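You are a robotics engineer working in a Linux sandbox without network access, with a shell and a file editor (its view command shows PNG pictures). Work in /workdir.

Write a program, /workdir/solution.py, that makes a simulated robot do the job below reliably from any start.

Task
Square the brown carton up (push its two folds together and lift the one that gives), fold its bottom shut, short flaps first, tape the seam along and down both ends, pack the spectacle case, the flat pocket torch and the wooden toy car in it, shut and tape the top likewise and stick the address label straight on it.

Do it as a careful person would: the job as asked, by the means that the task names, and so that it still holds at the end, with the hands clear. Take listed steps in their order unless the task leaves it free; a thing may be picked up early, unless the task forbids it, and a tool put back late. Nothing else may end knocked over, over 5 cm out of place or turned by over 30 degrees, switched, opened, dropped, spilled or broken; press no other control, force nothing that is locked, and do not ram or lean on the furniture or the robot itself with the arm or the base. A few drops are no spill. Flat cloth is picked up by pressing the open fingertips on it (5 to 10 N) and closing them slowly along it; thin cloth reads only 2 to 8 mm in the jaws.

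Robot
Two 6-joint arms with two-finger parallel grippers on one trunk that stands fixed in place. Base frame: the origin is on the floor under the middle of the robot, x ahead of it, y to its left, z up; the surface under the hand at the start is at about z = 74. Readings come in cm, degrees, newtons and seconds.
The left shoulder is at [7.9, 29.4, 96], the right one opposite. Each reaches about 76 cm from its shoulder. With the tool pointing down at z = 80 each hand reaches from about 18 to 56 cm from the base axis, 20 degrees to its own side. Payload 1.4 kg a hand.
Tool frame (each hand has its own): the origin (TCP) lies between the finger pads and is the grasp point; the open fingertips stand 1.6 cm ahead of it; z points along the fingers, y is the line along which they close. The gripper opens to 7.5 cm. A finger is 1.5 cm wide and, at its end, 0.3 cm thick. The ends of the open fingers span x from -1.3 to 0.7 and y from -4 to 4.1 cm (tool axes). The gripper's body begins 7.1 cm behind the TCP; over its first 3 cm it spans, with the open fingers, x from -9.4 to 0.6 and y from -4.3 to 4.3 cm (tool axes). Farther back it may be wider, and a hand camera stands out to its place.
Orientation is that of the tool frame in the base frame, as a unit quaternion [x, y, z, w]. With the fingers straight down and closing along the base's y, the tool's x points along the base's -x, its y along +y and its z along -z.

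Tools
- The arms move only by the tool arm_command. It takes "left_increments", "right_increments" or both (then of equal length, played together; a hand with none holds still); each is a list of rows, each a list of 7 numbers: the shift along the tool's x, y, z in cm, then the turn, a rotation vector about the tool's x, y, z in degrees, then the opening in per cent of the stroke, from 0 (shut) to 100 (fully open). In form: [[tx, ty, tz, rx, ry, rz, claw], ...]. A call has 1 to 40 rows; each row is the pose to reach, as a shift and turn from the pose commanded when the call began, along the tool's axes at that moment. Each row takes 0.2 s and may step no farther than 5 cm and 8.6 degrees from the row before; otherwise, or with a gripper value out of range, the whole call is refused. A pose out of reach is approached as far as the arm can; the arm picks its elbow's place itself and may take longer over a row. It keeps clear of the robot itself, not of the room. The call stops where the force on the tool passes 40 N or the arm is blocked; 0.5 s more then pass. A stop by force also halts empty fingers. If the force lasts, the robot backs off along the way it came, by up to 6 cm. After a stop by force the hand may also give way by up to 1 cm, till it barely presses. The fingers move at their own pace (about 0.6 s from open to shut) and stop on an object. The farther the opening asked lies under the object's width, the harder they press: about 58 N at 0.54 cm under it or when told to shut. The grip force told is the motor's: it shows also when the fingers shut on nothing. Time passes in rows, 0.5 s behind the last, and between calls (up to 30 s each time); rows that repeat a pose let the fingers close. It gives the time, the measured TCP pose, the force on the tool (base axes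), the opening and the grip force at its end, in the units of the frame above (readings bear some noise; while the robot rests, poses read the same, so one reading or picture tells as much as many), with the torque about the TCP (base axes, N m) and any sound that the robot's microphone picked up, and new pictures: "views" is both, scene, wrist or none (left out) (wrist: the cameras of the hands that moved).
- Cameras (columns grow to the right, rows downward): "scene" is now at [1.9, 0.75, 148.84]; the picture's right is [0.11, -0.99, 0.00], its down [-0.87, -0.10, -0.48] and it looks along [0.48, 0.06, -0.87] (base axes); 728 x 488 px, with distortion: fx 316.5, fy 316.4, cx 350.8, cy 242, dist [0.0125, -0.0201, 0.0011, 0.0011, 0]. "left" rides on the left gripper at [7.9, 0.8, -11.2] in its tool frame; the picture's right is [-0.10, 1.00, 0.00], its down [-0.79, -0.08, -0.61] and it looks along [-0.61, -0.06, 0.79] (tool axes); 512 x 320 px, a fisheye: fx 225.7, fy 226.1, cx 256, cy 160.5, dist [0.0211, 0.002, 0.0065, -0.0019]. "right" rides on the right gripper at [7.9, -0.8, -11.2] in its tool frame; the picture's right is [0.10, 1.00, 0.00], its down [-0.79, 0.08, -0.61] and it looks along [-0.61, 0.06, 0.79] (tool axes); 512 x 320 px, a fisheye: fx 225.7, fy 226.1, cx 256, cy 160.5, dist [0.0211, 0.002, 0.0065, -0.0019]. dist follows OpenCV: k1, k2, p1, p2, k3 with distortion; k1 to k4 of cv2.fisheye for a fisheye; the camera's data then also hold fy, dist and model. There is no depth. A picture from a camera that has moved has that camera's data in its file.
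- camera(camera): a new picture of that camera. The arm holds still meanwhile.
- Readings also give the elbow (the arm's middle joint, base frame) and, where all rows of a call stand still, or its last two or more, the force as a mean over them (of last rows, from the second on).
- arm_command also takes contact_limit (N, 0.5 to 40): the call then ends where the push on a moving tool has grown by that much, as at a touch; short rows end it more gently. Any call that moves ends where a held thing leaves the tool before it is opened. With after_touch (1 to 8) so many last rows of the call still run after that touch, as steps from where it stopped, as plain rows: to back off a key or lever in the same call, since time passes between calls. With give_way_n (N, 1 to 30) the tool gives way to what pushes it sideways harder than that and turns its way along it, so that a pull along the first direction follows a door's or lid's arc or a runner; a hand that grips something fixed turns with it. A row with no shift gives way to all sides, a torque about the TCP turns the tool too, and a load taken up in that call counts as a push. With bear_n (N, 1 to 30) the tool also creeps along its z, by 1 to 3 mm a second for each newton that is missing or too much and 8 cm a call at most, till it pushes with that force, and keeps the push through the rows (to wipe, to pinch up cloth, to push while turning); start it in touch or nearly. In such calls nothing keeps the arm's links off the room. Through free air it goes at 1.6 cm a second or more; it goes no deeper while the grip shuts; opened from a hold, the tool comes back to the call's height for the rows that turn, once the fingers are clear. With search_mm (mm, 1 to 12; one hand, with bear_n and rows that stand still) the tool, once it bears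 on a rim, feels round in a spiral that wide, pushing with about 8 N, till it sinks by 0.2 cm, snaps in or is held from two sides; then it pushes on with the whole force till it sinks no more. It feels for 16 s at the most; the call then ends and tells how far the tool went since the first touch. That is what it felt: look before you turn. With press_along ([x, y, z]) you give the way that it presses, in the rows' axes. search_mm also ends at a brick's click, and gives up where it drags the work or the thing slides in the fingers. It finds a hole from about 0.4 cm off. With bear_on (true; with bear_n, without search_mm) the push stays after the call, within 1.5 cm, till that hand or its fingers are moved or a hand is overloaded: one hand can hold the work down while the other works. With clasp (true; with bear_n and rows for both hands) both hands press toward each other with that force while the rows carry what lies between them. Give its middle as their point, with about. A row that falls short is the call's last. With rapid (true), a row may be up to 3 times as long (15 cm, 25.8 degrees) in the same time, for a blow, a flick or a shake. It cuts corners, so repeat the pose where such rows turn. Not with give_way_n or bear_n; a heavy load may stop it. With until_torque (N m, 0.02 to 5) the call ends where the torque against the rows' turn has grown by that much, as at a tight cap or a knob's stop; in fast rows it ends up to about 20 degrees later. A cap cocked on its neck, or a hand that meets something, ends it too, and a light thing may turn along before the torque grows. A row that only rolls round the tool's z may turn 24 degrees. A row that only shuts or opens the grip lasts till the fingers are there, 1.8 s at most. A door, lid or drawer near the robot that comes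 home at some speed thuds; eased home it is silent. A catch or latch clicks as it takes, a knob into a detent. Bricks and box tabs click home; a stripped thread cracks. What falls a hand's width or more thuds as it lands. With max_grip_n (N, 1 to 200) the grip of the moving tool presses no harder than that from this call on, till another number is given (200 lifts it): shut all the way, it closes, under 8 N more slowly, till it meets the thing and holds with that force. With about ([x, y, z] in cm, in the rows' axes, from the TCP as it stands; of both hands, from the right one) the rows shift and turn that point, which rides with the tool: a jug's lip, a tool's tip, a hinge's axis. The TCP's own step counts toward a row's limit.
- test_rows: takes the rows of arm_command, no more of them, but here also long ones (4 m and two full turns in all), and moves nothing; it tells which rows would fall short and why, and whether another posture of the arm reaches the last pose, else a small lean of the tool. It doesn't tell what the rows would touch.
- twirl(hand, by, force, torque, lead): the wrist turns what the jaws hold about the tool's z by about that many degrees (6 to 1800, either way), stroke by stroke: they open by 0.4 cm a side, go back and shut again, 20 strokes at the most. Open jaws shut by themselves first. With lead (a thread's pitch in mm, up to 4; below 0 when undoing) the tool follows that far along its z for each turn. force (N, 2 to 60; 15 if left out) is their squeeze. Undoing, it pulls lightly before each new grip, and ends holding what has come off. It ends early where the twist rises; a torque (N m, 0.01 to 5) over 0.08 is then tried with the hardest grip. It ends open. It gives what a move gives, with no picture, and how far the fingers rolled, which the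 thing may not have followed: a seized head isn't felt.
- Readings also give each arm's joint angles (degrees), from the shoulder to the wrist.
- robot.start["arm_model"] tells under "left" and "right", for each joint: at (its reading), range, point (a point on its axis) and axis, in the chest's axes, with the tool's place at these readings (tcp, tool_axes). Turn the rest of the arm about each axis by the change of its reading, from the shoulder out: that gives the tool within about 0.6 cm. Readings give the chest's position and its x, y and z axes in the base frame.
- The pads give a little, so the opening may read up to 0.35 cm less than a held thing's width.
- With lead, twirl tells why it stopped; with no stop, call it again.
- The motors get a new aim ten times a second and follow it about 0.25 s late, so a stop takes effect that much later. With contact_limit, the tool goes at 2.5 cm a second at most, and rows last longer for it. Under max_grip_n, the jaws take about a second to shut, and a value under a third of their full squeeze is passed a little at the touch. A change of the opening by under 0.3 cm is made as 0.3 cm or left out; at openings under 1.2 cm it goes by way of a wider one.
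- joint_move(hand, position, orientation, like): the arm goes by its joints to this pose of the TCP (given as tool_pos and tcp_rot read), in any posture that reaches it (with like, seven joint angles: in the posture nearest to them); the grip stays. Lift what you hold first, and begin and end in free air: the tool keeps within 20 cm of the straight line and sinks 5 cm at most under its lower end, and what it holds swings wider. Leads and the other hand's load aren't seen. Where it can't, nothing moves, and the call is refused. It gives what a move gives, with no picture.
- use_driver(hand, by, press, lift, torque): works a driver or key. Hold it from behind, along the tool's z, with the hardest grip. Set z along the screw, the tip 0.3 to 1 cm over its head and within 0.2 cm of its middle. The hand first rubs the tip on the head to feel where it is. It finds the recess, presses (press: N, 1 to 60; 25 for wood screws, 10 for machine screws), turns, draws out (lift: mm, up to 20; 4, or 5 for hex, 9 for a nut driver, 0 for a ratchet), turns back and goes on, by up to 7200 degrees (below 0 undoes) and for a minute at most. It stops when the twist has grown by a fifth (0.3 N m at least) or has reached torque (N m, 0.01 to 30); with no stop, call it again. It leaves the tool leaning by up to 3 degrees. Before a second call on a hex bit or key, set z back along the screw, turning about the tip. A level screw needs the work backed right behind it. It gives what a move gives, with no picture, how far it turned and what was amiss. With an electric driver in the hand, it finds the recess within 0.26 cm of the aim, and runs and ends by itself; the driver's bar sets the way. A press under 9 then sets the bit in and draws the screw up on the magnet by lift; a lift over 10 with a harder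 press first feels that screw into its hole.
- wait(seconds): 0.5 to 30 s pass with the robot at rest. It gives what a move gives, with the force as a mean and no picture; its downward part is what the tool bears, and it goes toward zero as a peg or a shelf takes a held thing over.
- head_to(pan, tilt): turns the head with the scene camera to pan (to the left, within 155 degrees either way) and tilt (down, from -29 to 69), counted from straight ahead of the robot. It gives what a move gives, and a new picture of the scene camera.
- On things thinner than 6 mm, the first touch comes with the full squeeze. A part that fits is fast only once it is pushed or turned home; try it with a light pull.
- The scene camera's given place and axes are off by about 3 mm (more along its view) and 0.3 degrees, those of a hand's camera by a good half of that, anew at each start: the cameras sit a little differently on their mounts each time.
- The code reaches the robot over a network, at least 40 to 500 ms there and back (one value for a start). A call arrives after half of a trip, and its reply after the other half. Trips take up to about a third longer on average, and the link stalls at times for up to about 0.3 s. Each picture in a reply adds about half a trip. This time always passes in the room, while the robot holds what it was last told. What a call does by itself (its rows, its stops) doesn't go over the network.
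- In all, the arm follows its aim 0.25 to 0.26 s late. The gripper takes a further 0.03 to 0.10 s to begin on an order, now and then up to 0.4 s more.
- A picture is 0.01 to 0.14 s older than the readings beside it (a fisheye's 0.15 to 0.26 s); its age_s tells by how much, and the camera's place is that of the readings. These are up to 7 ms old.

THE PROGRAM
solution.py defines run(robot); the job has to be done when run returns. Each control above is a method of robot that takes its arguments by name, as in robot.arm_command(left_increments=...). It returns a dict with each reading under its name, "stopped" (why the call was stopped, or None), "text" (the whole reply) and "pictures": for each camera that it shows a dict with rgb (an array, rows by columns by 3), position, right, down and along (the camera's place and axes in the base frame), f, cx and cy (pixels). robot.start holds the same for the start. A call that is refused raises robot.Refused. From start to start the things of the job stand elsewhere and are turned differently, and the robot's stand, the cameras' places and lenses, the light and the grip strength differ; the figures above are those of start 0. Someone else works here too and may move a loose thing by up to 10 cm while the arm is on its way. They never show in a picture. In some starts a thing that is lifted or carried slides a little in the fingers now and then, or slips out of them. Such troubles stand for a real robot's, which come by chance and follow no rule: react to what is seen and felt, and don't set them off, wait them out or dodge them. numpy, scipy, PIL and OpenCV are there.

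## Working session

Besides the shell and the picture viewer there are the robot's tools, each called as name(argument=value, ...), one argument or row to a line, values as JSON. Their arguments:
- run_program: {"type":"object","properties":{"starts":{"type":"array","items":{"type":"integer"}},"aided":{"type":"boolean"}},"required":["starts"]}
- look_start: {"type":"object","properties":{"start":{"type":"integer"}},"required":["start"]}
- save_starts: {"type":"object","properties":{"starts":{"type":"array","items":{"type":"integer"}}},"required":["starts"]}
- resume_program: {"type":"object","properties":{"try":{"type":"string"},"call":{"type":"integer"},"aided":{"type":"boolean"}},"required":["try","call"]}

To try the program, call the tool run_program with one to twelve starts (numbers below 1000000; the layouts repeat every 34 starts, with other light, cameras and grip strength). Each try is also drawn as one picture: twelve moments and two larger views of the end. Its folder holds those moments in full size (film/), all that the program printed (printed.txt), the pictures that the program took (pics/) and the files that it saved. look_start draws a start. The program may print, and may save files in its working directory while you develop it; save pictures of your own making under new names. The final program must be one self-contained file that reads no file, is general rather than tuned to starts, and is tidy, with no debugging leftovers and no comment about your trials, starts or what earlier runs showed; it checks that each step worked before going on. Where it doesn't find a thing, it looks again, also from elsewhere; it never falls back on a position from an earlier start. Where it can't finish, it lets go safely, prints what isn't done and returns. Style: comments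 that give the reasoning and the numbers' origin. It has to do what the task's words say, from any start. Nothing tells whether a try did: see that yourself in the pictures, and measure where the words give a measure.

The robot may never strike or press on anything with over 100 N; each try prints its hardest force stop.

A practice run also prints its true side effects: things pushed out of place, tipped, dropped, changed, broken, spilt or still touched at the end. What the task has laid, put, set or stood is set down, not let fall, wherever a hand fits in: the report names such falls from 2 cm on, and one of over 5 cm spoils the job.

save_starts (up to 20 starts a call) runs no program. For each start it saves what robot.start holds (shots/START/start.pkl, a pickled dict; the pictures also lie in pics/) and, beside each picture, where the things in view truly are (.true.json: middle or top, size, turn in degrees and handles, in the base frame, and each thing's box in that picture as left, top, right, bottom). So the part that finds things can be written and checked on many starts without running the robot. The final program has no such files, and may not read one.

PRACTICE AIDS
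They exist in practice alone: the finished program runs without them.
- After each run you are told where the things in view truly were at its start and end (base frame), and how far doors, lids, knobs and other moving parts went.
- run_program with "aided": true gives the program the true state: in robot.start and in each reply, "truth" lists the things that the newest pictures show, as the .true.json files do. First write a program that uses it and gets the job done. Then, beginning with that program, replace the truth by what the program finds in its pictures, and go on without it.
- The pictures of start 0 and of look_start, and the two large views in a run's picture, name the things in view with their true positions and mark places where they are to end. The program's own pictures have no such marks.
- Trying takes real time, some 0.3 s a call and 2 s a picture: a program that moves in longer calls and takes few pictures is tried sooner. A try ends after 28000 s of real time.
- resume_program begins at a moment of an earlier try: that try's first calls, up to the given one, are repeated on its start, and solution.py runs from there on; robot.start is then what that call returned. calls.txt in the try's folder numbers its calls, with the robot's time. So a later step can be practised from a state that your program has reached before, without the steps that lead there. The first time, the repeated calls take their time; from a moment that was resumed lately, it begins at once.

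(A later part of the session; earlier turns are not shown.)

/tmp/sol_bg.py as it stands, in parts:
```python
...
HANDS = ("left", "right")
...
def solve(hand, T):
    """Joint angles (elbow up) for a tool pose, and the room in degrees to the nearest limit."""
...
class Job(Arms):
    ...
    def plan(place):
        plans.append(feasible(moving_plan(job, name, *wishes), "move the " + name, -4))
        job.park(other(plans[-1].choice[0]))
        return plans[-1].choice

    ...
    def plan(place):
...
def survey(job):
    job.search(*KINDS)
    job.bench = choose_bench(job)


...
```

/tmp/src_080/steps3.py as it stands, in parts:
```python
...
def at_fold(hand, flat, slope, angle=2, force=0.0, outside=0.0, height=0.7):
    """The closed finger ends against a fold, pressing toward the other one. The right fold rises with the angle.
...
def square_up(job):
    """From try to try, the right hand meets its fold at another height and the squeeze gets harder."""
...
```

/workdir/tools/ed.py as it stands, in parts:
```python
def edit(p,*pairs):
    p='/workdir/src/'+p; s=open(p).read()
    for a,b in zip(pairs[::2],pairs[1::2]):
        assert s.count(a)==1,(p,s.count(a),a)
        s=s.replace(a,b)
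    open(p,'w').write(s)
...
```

```bash
cd /workdir; sed -n 1,300p src/steps3.py
```

```text
# ---------------------------------------------------------------- forming the carton
# Angle of the short walls and the squeeze (N) at it, which falls as the walls get a lever. Past 100 degrees a wall
# would meet the left hand.
SQUEEZE = [(2, 24), (4, 24), (7, 23), (15, 16), (22, 12), (35, 8), (50, 6), (70, 4), (90, 4), (102, 4)]
SPRUNG = 45  # about where the walls spring back to
OUTWARD = {"left": -1, "right": 1}


def on_its_side(flat, shear):
    """The flat carton with its short walls raised, on the long wall that was under."""
    right = flat[:3, 0]
    T = pose(flat[:3, 3] + (cos(shear) - 1) * WIDTH / 2 * right, frame(cross(right, Z), x=right))
    return Carton(T, shear).resting()


def at_fold(hand, flat, slope, angle=2, force=0.0, outside=0.0, height=0.7):
    """The closed finger ends against a fold, pressing toward the other one. The right fold rises with the angle.

    The hand's slope is its tilt away from the carton, its lean toward the robot, a half turn or none, and how much nearer
    to the robot than the fold's middle it is. A leaning hand rolls, so that the lowest corner of its finger ends leads.
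    """
    tilt, lean, roll, nearer = slope
    out = OUTWARD[hand] * flat[:3, 0]
    middle = flat[:3, 3] - nearer * flat[:3, 1] + height * Z
    p = middle + ((LENGTH + WIDTH) / 2 + outside) * out
    push = -force * cos(angle / 2) * out
    if hand == "right":
        p = p + WIDTH * (out * (cos(angle) - cos(2)) + Z * (sin(angle) - sin(2)))
        push = force * unit(middle - (LENGTH + WIDTH) / 2 * out - p)
    else:
        p = p + np.clip(angle - 50, 0, 40) / 80 * Z
        tilt += max(0, angle - 100 + 0.75 * (90 - 2 * tilt)) * 0.4
    R = frame(-Z * cos(tilt) - out * sin(tilt), x=-flat[:3, 1]) @ rot(Z, roll + OUTWARD[hand] * min(lean, 20))
    return loaded(hand, tip_at(p, rot(flat[:3, 0], lean) @ R), (push, p))


def folds_plan(job, stages, skip=()):
    """Slopes with which both hands can follow the carton through stages of its flat place, the angle and the force.

    If they only slide it, the hands may stand more upright, and they may be at the flaps' edges too.
    """
    def way(hand, tilt, lean, roll, nearer):
        slope = tilt, lean, roll, nearer
        if not (lean and roll) and all(solve(hand, at_fold(hand, flat, slope, *stage))[1] > 2 for flat, *stage in stages):
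            return (come_down(at_fold(hand, stages[0][0], slope, outside=2.8))
                    + [at_fold(hand, flat, slope, angle) for flat, angle, _ in stages])

    def cost(tilt, lean, roll, nearer):
        # At a lean of 50 degrees the hand's camera is as low as the finger ends.
        return 0.04 * abs(tilt - tilts[0]) + 0.015 * lean + 0.06 * max(0, lean - 40) + 0.3 * nearer / places[-1]

    tilts, places = ((28, 20, 36), (0, 3)) if stages[-1][1] > 2 else ((15, 25, 35), (0, 5, 10))
    best = Plan(-99.0, None, None)
    for nearer in places:
        if best.score < 0.8:
            plan = job.choose_both(way, [tilts, range(0, 51, 10), (0, 180), [nearer]], opening=0, enough=2.0, cost=cost,
                                   skip=["carton", *skip])
            best = max(best, plan, key=lambda entry: entry.score)
    return best


def feel_table(job, plan):
    """Brings the finger ends down beside the folds and gives the height that they read on the table."""
    flat = job.places["carton"]
    for hand in HANDS:
        job.opening[hand] = 0
        job.travel(hand, shifted(plan.way[hand][0], Z))
    sight = job.look()
    if not job.review(sight) or not job.find("carton", sight) or differ(job.places["carton"], flat, 1.2, 4):
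        raise Missed("something has moved")
    job.put("carton", flat)
    job.glide(**{h: [job.ahead(h, shifted(plan.way[h][1], 1.1 * Z))] for h in HANDS}, step=1)
    return {h: tip[2] - TABLE for h, tip in job.feel(HANDS, -Z).items()}


class Squeeze:
    """Both hands on the folds of the flat carton.

    Pushed at its outer corners the carton is at dead centre, and only a push at the creases between the two layers opens
    it. These lie 0.35 and 0.9 cm over the table. So the hands' height is put right again and again as the wrists bend.
    """

    def __init__(self, job, plan, heights):
        self.job, self.slopes, self.flat, self.angle = job, plan.choice, job.places["carton"], 2
        felt = feel_table(job, plan)
        # A leaning hand that drags on the table digs in, so the hands keep above it till they have met the folds.
        job.glide(**{h: [shifted(job.aim[h], Z)] for h in HANDS})
        self.height = {h: felt[h] + max(above, 0.35) for h, above in zip(HANDS, heights)}
        self.outside, self.lift = dict.fromkeys(HANDS, 2.2), dict.fromkeys(HANDS, 0.3)
        self.level(0)
        # The command for a push lies higher than the fold, so the hands must touch before they push.
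        for outside in np.arange(1.9, -2.5, -0.45):
            self.outside = dict.fromkeys(HANDS, outside)
            self.level(0, 0.8)
            if self.slack() < -1.1:
                self.outside = {h: outside + self.behind(h) for h in HANDS}
                self.height = {h: felt[h] + above for h, above in zip(HANDS, heights)}
                return
        raise Stopped("the fingers do not meet the folds")

    def unloaded(self, hand):
        return apply(at_fold(hand, self.flat, self.slopes[hand], self.angle, 0, self.outside[hand], self.height[hand]), TIP)

    def behind(self, hand):
        return OUTWARD[hand] * self.flat[:3, 0] @ (self.job.tip(hand) - self.unloaded(hand))

    def slack(self):
        """How much nearer to each other the finger ends are than they should be."""
        return -sum(map(self.behind, HANDS))

    def follow(self, stages, **options):
        # Each newton bends the hand down by 0.013 cm more than it reads.
        self.job.glide(**{h: [at_fold(h, self.flat, self.slopes[h], angle, force, self.outside[h],
                                      self.height[h] + self.lift[h] + 0.013 * force) for angle, force in stages]
                          for h in HANDS}, **options)
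        self.angle = stages[-1][0]

    def level(self, force, share=1.0):
        self.follow([(self.angle, force)], step=0.7)
        for h in HANDS:
            self.lift[h] += np.clip(share * (self.unloaded(h)[2] + 0.013 * force - self.job.tip(h)[2]), -0.4, 0.4)

    def hold(self, force):
        self.level(force)
        if self.slack() > 1 + force / 12:
            raise Stopped("a finger has slid over its fold")

    def carry(self, goal, force, up):
        """Takes the carton to another place, so far above the table."""
        self.height = {h: z + up for h, z in self.height.items()}
        for self.flat in [self.flat] * (up > 0) + slide_way(self.flat, goal):
            self.job.put("carton", self.flat)
            self.hold(force)
        self.height = {h: z - up for h, z in self.height.items()}


def leave_folds(job, flat):
    job.glide(**{h: [shifted(job.aim[h], out * OUTWARD[h] * flat[:3, 0] + up * (Z - 0.3 * X)) for out, up in ((3, 1.5), (3, 7))]
                 for h in HANDS})


def slide_way(flat, goal, count=0):
    return [blend(flat, goal, t) for t in np.linspace(0, 1, count or 1 + steps(flat, goal, 2.5, 5))]


def sliding(flat, goal):
    return [(place, 2, 5) for place in slide_way(flat, goal, 4)]


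def opening(flat, goal):
    return ([(flat, *SQUEEZE[0])] + [(place, *SQUEEZE[3]) for place in slide_way(flat, goal, 3)]
            + [(goal, *stage) for stage in SQUEEZE[6::3]] + [(goal, 80, 4), (goal, SPRUNG, 0)])


def slide_carton(job, goal):
    """Slides the flat carton between the finger ends, which just clear the table."""
    plan = feasible(folds_plan(job, sliding(job.places["carton"], goal)), "slide the carton")
    squeeze = Squeeze(job, plan, (0.35, 0.6))
    squeeze.carry(goal, 3.5, 0)
    squeeze.level(0)


def open_carton(job, goal, height, harder):
    """Squeezes the two folds together and lifts the right one on its arc. Once the folds have opened a little they are
    grooves that hold the finger ends, and the carton can be carried by them to where it is wanted next."""
    flat = job.places["carton"]
    squeeze = Squeeze(job, feasible(folds_plan(job, opening(flat, goal)), "reach the carton's folds"), (0.15, height))
    stages = [(angle, min(31, force * harder)) for angle, force in SQUEEZE]
    for share in (0.3, 0.55, 0.8, 1):
        squeeze.hold(share * stages[0][1])
    squeeze.follow(stages[:4], step=1)
    if differ(flat, goal, 1, 3):
        squeeze.carry(goal, stages[3][1], 1.0)
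    squeeze.follow(stages[3:7], step=1)
    # At 50 degrees, a carton that has come up flat keeps the hands 3.7 cm farther apart.
    if squeeze.slack() < -1.5:
        return squeeze.follow([(35, 6), (20, 6), (7, 6), (2, 5), (2, 0)], step=1)
    squeeze.follow(SQUEEZE[7:], step=1)
    job.call("wait", seconds=8)
    squeeze.follow([(90, 3), (70, 2), (55, 1), (SPRUNG, 0)], step=1.5)


def choose_places(job):
    """Where to leave the opened carton for standing it up, and whether to slide it there before opening it.

    The nearer it has to lie to the robot, the more it must be turned to the left hand, which takes it by a flap.
    The loose things are taken to be away, and the room that all this takes is reserved.
    """
    flat, fixed = job.places["carton"], job.others("carton", *LOOSE)
    places = [lying(x, y, yaw) for x, y, yaw in itertools.product(range(35, 51, 3), range(-34, -5, 4), range(-130, -69, 10))
              if yaw < -100 + 4 * (x - 39)]
    places = [T for T in places if room(filled(KINDS["carton"].blocks(T)), fixed) > 1.5]
    best_for_the_hand = lying(48, -20, -85), lying(41, -30, -120)
    places.sort(key=lambda T: min((0.6 * vec(*gap(T, flat)) + gap(T, good)) @ vec(1, 0.3) for good in best_for_the_hand))
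    best = (-99, None)
    for goal in [flat] + places:
        cartons = carton_way(job, on_its_side(goal, SPRUNG), LOOSE)
        stand = stand_plan(job, cartons, LOOSE)
        for slide in (False, True)[:1 + (goal is not flat)]:
            score, ways = stand.score + 0.5, [("left", stand.way)]
            for stages in [opening(goal, goal), sliding(flat, goal)] if slide else [opening(flat, goal)]:
                if score > best[0]:
                    plan = folds_plan(job, stages, LOOSE)
                    score, ways = min(score, plan.score + 1 - 0.6 * slide), ways + list((plan.way or {}).items())
            if score > best[0]:
                best = (score, goal, slide, cartons, ways)
            if best[0] > 0.8:
                break
        if best[0] > 0.8:
            break
    if best[1] is None:
        raise Failed("found no place to open the carton")
    _, goal, slide, cartons, ways = best
    swept = [KINDS["carton"].blocks(T) for T in slide_way(flat, goal)] + [carton.blocks() for carton in cartons]
    job.reserve(np.vstack([*map(filled, swept), *(b for hand, way in ways for b in job.shapes(hand, way, 0))]))
    return goal, slide


def has_opened(job):
    """Looks whether the carton is a lying tube or still flat."""
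    flat = job.places["carton"]
    if job.see_carton(on_its_side(flat, 25), shear=23) and job.carton.shear > 18:
        return True
    job.put("carton", flat)
    job.search("carton")
    return False


def square_up(job):
    """From try to try, the right hand meets its fold at another height and the squeeze gets harder."""
    tries = [(1.1, 1.1), (1.2, 1.2), (0.95, 1.3), (1.3, 1.3), (1.05, 1.3), (0.8, 1.3), (1.15, 1.3)]
    planned_for = None
    for _ in range(16):
        if planned_for is None or differ(job.places["carton"], planned_for, 1, 3):
            planned_for, (goal, slide) = job.places["carton"], choose_places(job)
        if make_room(job):
            continue
        try:
            if slide:
                slide_carton(job, goal)
            elif tries:
                open_carton(job, goal, *tries.pop(0))
            else:
                break
        except Missed:
            job.search("carton", *LOOSE)
            continue
        except Stopped:
            pass
        leave_folds(job, job.places["carton"])
        if has_opened(job):
            return job.reserve()
    raise Failed("the carton did not open")


def see_again(job, shear=0):
    if not job.see_carton(job.carton, shear):
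        raise Failed("lost sight of the carton")
    return job.carton


def still_there(job, shear=0):
    before = job.carton
    return not differ(see_again(job, shear).T, before.T, 1.5, 5)


def again_if_missed(step):
    """Repeats a step if the carton turns out to be elsewhere before the hand has done anything to it."""
    def repeated(job, *args):
        for _ in range(4):
            try:
                return step(job, *args)
            except Missed:
                pass
        return step(job, *args)
    return repeated


def arrive(job, hand, opening, T, shear=0):
    job.opening[hand] = opening
    job.travel(hand, T)
    if not still_there(job, shear):
        raise Missed("the carton does not stay in place")


def grasp_flap(job, hand, opening, way, shear=0):
    arrive(job, hand, opening, way[0], shear)
    job.move(hand, *[job.ahead(hand, T) for T in way[1:]], step=1.5)
    job.jaws(hand, 0)
    if not job.pinching(hand):
        job.missed.append(way[-1])
        job.jaws(hand, opening)
        job.move(hand, *way[-2::-1])
        see_again(job, shear)
        raise Missed("cannot get hold of a flap")
    job.missed.clear()
```

```bash
cd /workdir; cat tools/ed.py tools/brief; grep -n "def loaded" -B12 -A22 src/geo.py; grep -n "TRACE\|KEEP\|LOG\|true_" src/geo.py src/model.py src/arms.py src/see.py src/steps*.py
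```

```text
def edit(p,*pairs):
    p='/workdir/src/'+p; s=open(p).read()
    for a,b in zip(pairs[::2],pairs[1::2]):
        assert s.count(a)==1,(p,s.count(a),a)
        s=s.replace(a,b)
    open(p,'w').write(s)
def swap(p,first,after,new):
    """replace from the line starting with first up to the one starting with after"""
    p='/workdir/src/'+p; s=open(p).read(); i=s.index(first); j=s.index(after,i+1) if after else len(s)
    open(p,'w').write(s[:i]+new+s[j:])
#!/bin/bash
# brief log of a batch: troubles, retries and the end
cd /workdir; for s in $(ls -d runs/$1_start* | sort -V); do echo "-- $s"; grep -E "^Trouble|^   at #|^Not done|^The carton|taping:|   label|FAILED|not seen|^#|!!|   gape|   end |   wall .*False|  plan" $s/printed.txt | cut -c1-${W:-190} | awk '/   gape/{g=g" "$2;next} /   end /{e=e" "$2":"$3"/"$4"/"(index($0,"rip")>0);next} /   wall /{w=w" "$2;next} {print} END{print "   gapes"g" | ends"e" | wall misses"w}'; done
219-    T, pts = chain(hand, q)
220-    R = rot(Z, q[0])
221-    side = R @ Y
222-    axes = [Z, side, side, side, R @ rot(Y, q[1] + q[2] + q[3]) @ Z, T[:3, 2]]
223-    points = [BASE[hand], *pts, pts[3]]
224-    return np.array([[*cross(a, T[:3, 3] - p), *a] for a, p in zip(axes, points)]).T
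225-
226-
227-# Stiffness of the joints (N m / rad), fitted to the lag and the force read while pressing.
228-STIFFNESS = vec(300, 280, 200, 15, 14, 10.3)
229-
230-
231:def loaded(hand, T, *pushes):
232-    """The command under which the soft arm stands at T while it exerts each (force, point)."""
233-    q = solve(hand, T)[0]
234-    J = jacobian(hand, q)
235-    torque = sum(J[:3].T @ force + J[3:].T @ cross(at - T[:3, 3], force) for force, at in pushes) / 100
236-    return chain(hand, q + np.degrees(torque / STIFFNESS))[0]
src/steps1.py:138:        if TRACE > 1: print("      fit %.2f %.2f %.3f" % (share, against, beside.sum() / drawn.sum()))
src/steps3.py:483:        if TRACE: print("   clasp %.1f lacking %.1f nearer %.1f give %.2f" % (free, lacking, nearer, give))
src/steps4.py:175:    if TRACE: print("   dark", (dark & inside).sum(), inside.sum(), "jut", (card & beyond).sum(), beyond.sum())
src/steps4.py:184:    if TRACE: print("   gape %.2f" % sharp)
src/steps4.py:301:        if TRACE: print("   centre %.1f %.2f %.1f %.2f" % (end, black, seam, sharp))
src/steps4.py:344:        if TRACE: print("   wall", len(LOG) - 1, push, aside, whole)
src/steps4.py:389:        if TRACE: print("   end", len(LOG) - 1, push, aside, job.heard[since:])
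src/steps4.py:431:        if TRACE: print("   taping:", trouble)
src/steps5.py:73:        if TRACE: print("   which", shares)
src/steps6.py:58:    if TRACE or KEEP.get("label"): print("   label %.1f %.1f %.1f" % (x, y, yaw), round(share, 2), round(against, 2), true_label(job))
src/steps7.py:72:            if TRACE: where(trouble)
```

```bash
cd /workdir; cat tools/opens2.py; cat tools/dry.py; ./py tools/opens2.py 080 2>&1 | tail -30
```

```text
# peak lag of each squeeze, and whether it was blocked / opened
import pickle,glob,sys,numpy as np
exec(open('/workdir/src/geo.py').read())
for f in sorted(sum([glob.glob(f'/workdir/runs/{p}_start*/log.pkl') for p in sys.argv[1:]],[])):
    L=pickle.load(open(f,'rb')); out=[]; cur=None
    for i,r in enumerate(L):
        if r.get('tag')=='square_up': break
        if 'left_cmd' in r and 'right_cmd' in r and r['left_tool_pos'][2]<79:
            g=[gap(pose(r[h+'_tool_pos'],Rot.from_quat(r[h+'_tcp_rot']).as_matrix()),r[h+'_cmd']) for h in HANDS]
            P=[round(np.degrees(np.arcsin(-r[h+'_cmd'][2,2]))) for h in HANDS]
            if r['stopped']: out.append(f"{cur and cur[1]} STOP {r['stopped'][11:48]}"); cur=None; continue
            if max(g[0][0],g[1][0])>5:
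                if cur is None or g[0][0]>cur[0]: cur=(g[0][0],'l%.0f/%.0f r%.0f/%.0f F%.0f'%(*g[0],*g[1],np.linalg.norm(r['left_ft_force'])))
        elif cur and r.get('left_tool_pos',[0,0,0])[2]>79: out.append(cur[1]); cur=None
    print(f.split('/')[3],' | '.join(out+([cur[1]] if cur else [])))
# offline run of solution.py with a perfect robot and perception: ./py tools/dry.py [-v] layouts...
import sys,pickle,glob,os,copy,time,io,contextlib,numpy as np
from scipy.spatial.transform import Rotation as Rot
F=pickle.load(open('/workdir/view/found.pkl','rb')); src=open('/workdir/solution.py').read()
st0=pickle.load(open(glob.glob('/workdir/runs/040_start0/log.pkl')[0],'rb'))[0]
NAMES={'carton':'brown carton','tape gun':'blue tape gun','leaflet':'carton leaflet','label':'address label'}
def one(n):
    g={}; exec(src,g); g['DRY']=True; g['VERBOSE']='-vv' in sys.argv
    class R:
        class Refused(Exception): pass
        def __init__(s): s.s={k:v for k,v in st0.items() if k not in('pictures','truth')}; s.s['text']=''; s.s['stopped']=None; s.start=dict(s.s); s.calls=0; s.shut={}
        def arm_command(s,**k):
            job=g['JOB'][0]; s.calls+=1
            for h in('left','right'):
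                rows=k.get(h+'_increments')
                if rows:
                    r=rows[-1]; T=job.aim[h]@g['pose'](r[:3],g['from_rotvec'](r[3:6])); m=len(rows); last=np.eye(4)
                    for row in rows:
                        M=g['pose'](row[:3],g['from_rotvec'](row[3:6])); d,a=g['gap'](last,M); last=M; assert d<=5 and a<=8.6,(d,a)
                    s.s[h+'_tool_pos']=list(T[:3,3]); s.s[h+'_tcp_rot']=list(Rot.from_matrix(T[:3,:3]).as_quat())
                    f=sys._getframe(); w=0.0
                    while f:
                        if f.f_code.co_name=='take': w=sum(f.f_locals['widths'])/2
                        if f.f_code.co_name=='take_label': w=.03
                        if f.f_code.co_name=='grasp_flap': w=.3
                        f=f.f_back
                    s.s[h+'_grip_width']=r[6]*.075 if r[6] else (s.s[h+'_grip_width'] if s.shut.get(h) else w); s.shut[h]=not r[6]
            s.s['t']+=m*.2+.8; return dict(s.s)
        def __getattr__(s,n): return lambda **k:dict(s.s)
    J=g['Job']; slid=[]; _sl=g['slide_carton']
    g['slide_carton']=lambda job,goal:(_sl(job,goal),slid.append(goal))
    def look(s,*a,**k): s.outline=F[n]['outline']; s.robot.calls+=1
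    def find(s,name,sight):
        if name not in s.places: s.put(name,slid[-1] if name=='carton' and slid else F[n][NAMES.get(name,name)])
        return True
    def see_carton(s,guess,*a,**k):
        if k.get('shear')==23:
            if not opened: return None
            guess=g['on_its_side'](s.places['carton'],46)
        s.put_carton(guess); return guess
    opened=[]; _oc=g['open_carton']; g['open_carton']=lambda job,goal,*a:(opened.append((job.places['carton'],goal)),_oc(job,goal,*a))
    J.look,J.find,J.see_carton=look,find,see_carton
    if 'dry_patch' in g: g['dry_patch']()
    r=R(); out=io.StringIO(); t=time.time()
    with contextlib.redirect_stdout(out): g['run'](r)
    lines=out.getvalue().split('\n')
    if not any(a.startswith('-v') for a in sys.argv):
        lim=float(os.environ.get('LIM',0.3))
        lines=[l for l in lines if l.startswith(('FAILED','  !!')) or l.startswith('  plan') and float(l.split()[1])<lim]
    b=g['JOB'][0].bench
    return f"{n}: t{r.s['t']:.0f} calls {r.calls} cpu {time.time()-t:.0f} bench {b[0,3]:.0f} {b[1,3]:.0f} {g['bearing'](b[:3,0]):.0f} moves {out.getvalue().count('== moved')}"+''.join(f" slid {T[0,3]:.0f} {T[1,3]:.0f} {g['bearing'](T[:3,0]):.0f}" for T in slid)+''.join(' open %d %d %d'%(A[0,3],A[1,3],g['bearing'](A[:3,0]))+(' -> %d %d %d'%(B[0,3],B[1,3],g['bearing'](B[:3,0])) if g['differ'](A,B,.1,1) else '') for A,B in opened)+''.join('\n   '+l.strip()[:170] for l in lines if l.strip())
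os.chdir('/tmp')
ns=[int(a) for a in sys.argv[1:] if a[0]!='-'] or range(34)
from multiprocessing import Pool
import re,collections
agg=collections.OrderedDict(); heads=[]
with Pool(2) as p:
    for n,o in zip(ns,p.imap(one,ns)):
        if any(a.startswith('-v') for a in sys.argv): print(o,flush=True); continue
        L=o.split('\n'); heads.append(re.sub(r' calls \d+| bench| t\d+','',L[0]))
        for l in L[1:]:
            l=l.strip()
            if l.startswith('plan'): w=l.split(); key=' '.join(w[2:]).split(' (')[0]+' '+' '.join(re.findall(r'[lr] [a-zA-Z0-9/ =-]+@\d+',l.split(')')[-1])); key=re.sub(r'=-?\d+','',key); v=w[1]
            elif l.startswith('!!'): w=l.split(); key='margin '+w[3]+' '+w[-1]; v=w[4]
            else: key=l.split(" ['")[0][:90]+' '+l.split(" ['")[-1][-50:]; v=''
            agg.setdefault(key,[]).append(f'{n}:{v}' if v else str(n))
if '-h' in sys.argv: print(' | '.join(heads))
for k,v in agg.items(): print(k,'=>',' '.join(v[:8]),f'(+{len(v)-8})' if len(v)>8 else '')
080_start1 l8/19 r7/21 F24
080_start10 l8/19 r6/18 F23
080_start15 l7/18 r7/21 F24
080_start16 l7/18 r7/20 F23
080_start17 l7/17 r6/19 F24
080_start18 l7/17 r9/25 F22
080_start19 l12/28 r8/25 F29 STOP row 1 (left hand): the arm was blocke | l10/24 r7/21 F19 STOP row 4 (left hand): the arm was blocke | l10/24 r8/23 F23 STOP row 4 (left hand): the arm was blocke | l10/24 r8/23 F26 STOP row 4 (left hand): the arm was blocke | l10/24 r8/24 F27 STOP row 4 (left hand): the arm was blocke | l8/17 r6/17 F16 STOP row 6 (left hand): the arm was blocke | l4/0 r6/1 F5 | l7/18 r6/19 F22
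080_start4 l11/26 r8/23 F25
```

```bash
cd /workdir; python3 - <<'E'
exec(open('/workdir/tools/ed.py').read())
edit('steps3.py','''def folds_plan(job, stages, skip=()):''','''def hardest(hand, flat, slope):
    """The hardest squeeze that a hand can give. The robot takes an arm for blocked if a joint lags by over 22 degrees."""
    resting, pressing = (solve(hand, at_fold(hand, flat, slope, 2, force))[0] for force in (0, 20))
    return 20 * 21 / np.abs(pressing - resting).max()


def folds_plan(job, stages, skip=()):''')
E
cat > src/e48.py <<'E'

def main(job):
    _fp=feasible
    def fe(plan,what,least=-3.0):
        if what=="reach the carton's folds":
            print('  plan -9 hard',round(plan.score,1),plan.choice,*[round(hardest(h,job.places['carton'],plan.choice[h]),1) for h in HANDS]); raise SystemExit
        return _fp(plan,what,least)
    globals()['feasible']=fe
    survey(job); square_up(job)
E
./build e48; (time ./py tools/dry.py -v) 2>&1 | grep -E "hard|real|FAILED|^[0-9]+:" | cut -c1-130 | paste - - | sed 's/ calls.*moves [0-9]*//; s/plan -9 hard//; s/.left.: //; s/.right.: //'
```

```text
0: t60 open 37 -19 -89 -> 41 -30 -119	    1.4 {(28, 40, 0, 0), (28, 0, 0, 0)} 41.7 34.4
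1: t77 open 50 -17 -82 -> 50 -18 -100	    1.3 {(28, 40, 0, 0), (28, 30, 0, 0)} 39.8 36.1
2: t98 slid 47 -34 -110 open 47 -34 -110	    1.3 {(28, 40, 0, 0), (28, 0, 0, 0)} 35.3 33.1
3: t8 open 46 -24 -89 -> 41 -30 -119	    1.1 {(20, 40, 0, 0), (20, 10, 0, 0)} 37.7 33.2
4: t28 open 37 -29 -87 -> 41 -30 -119	    0.7 {(20, 40, 0, 0), (28, 10, 0, 0)} 31.0 35.5
5: t59 open 52 -24 -85	    1.6 {(28, 10, 0, 0), (28, 30, 0, 0)} 42.7 38.1
6: t8 open 36 -26 -94 -> 47 -34 -100	    -0.9 {(20, 40, 0, 3), (28, 10, 0, 3)} 35.0 37.7
7: t102 slid 50 -22 -100 open 50 -22 -100	    1.6 {(28, 30, 0, 0), (28, 0, 0, 0)} 35.7 32.1
8: t34 open 52 -24 -88	    1.3 {(28, 10, 0, 0), (20, 20, 0, 0)} 41.4 33.5
9: t28 open 34 -17 -87 -> 35 -34 -130	    -0.4 {(20, 40, 0, 0), (28, 0, 0, 0)} 35.0 34.2
10: t32 open 50 -27 -111	    1.1 {(20, 40, 0, 0), (28, 0, 0, 0)} 31.6 31.8
11: t60 open 50 -25 -108	    1.4 {(28, 40, 0, 0), (28, 0, 0, 0)} 34.4 31.9
12: t32 open 37 -21 -73 -> 38 -10 -119	    -1.1 {(20, 20, 0, 0), (20, 0, 0, 0)} 25.2 35.4
13: t54 open 52 -31 -85	    1.1 {(28, 20, 0, 0), (20, 40, 0, 0)} 37.6 37.4
14: t28 open 50 -21 -95	    1.8 {(28, 10, 0, 0), (28, 10, 0, 0)} 36.5 33.3
15: t56 open 37 -31 -109 -> 41 -30 -119	    1.1 {(28, 40, 0, 3), (36, 0, 0, 3)} 36.7 39.5
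16: t56 open 52 -30 -101	    0.8 {(20, 30, 0, 3), (28, 10, 0, 3)} 34.2 34.4
17: t108 slid 41 -30 -120 open 41 -30 -119	    1.4 {(28, 40, 0, 0), (28, 10, 0, 0)} 33.7 33.4
18: t28 open 54 -24 -78	    0.9 {(28, 0, 0, 0), (20, 40, 0, 0)} 36.5 36.2
19: t51 open 44 -17 -62 -> 50 -18 -100	    1.1 {(20, 40, 0, 0), (28, 40, 0, 0)} 25.8 34.9
20: t28 open 50 -18 -66 -> 50 -18 -100	    1.1 {(20, 30, 0, 0), (20, 40, 0, 0)} 27.1 37.5
21: t73 slid 41 -30 -120 open 41 -30 -119	    1.4 {(28, 40, 0, 0), (28, 10, 0, 0)} 33.7 33.4
22: t41 open 35 -35 -85 -> 38 -30 -119	    -0.7 {(28, 40, 0, 0), (20, 0, 0, 0)} 30.8 32.0
23: t35 open 39 -36 -84 -> 41 -34 -119	    0.3 {(28, 30, 0, 3), (20, 10, 0, 3)} 29.1 29.8
24: t34 open 52 -24 -89	    1.4 {(28, 10, 0, 0), (20, 20, 0, 0)} 41.3 33.5
25: t112 slid 44 -22 -100 open 44 -22 -100 -> 41 -30 -119	    0.9 {(20, 30, 0, 3), (36, 0, 0, 3)} 34.3 36.0
26: t86 open 47 -31 -74 -> 47 -30 -110	    0.8 {(28, 40, 0, 3), (20, 40, 0, 3)} 29.2 30.1
27: t8 open 46 -23 -83 -> 41 -30 -119	    1.1 {(20, 40, 0, 0), (20, 10, 0, 0)} 34.4 34.2
28: t30 open 37 -17 -82 -> 41 -30 -119	    0.1 {(28, 40, 0, 0), (28, 0, 0, 0)} 36.3 34.5
29: t82 slid 41 -30 -120 open 41 -30 -119	    1.4 {(28, 40, 0, 0), (28, 0, 0, 0)} 33.7 32.3
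30: t54 open 36 -31 -96 -> 41 -30 -119	    1.4 {(28, 40, 0, 0), (28, 0, 0, 0)} 40.4 38.1
31: t27 open 39 -21 -83 -> 38 -34 -130	    -0.5 {(28, 40, 0, 3), (36, 0, 0, 3)} 34.0 40.4
32: t81 open 51 -30 -86	    1.1 {(28, 20, 0, 0), (28, 40, 0, 0)} 38.4 39.8
33: t56 open 34 -28 -84 -> 38 -26 -119	    0.1 {(28, 20, 0, 0), (20, 0, 0, 0)} 29.9 36.1
real	4m22.230s	
```

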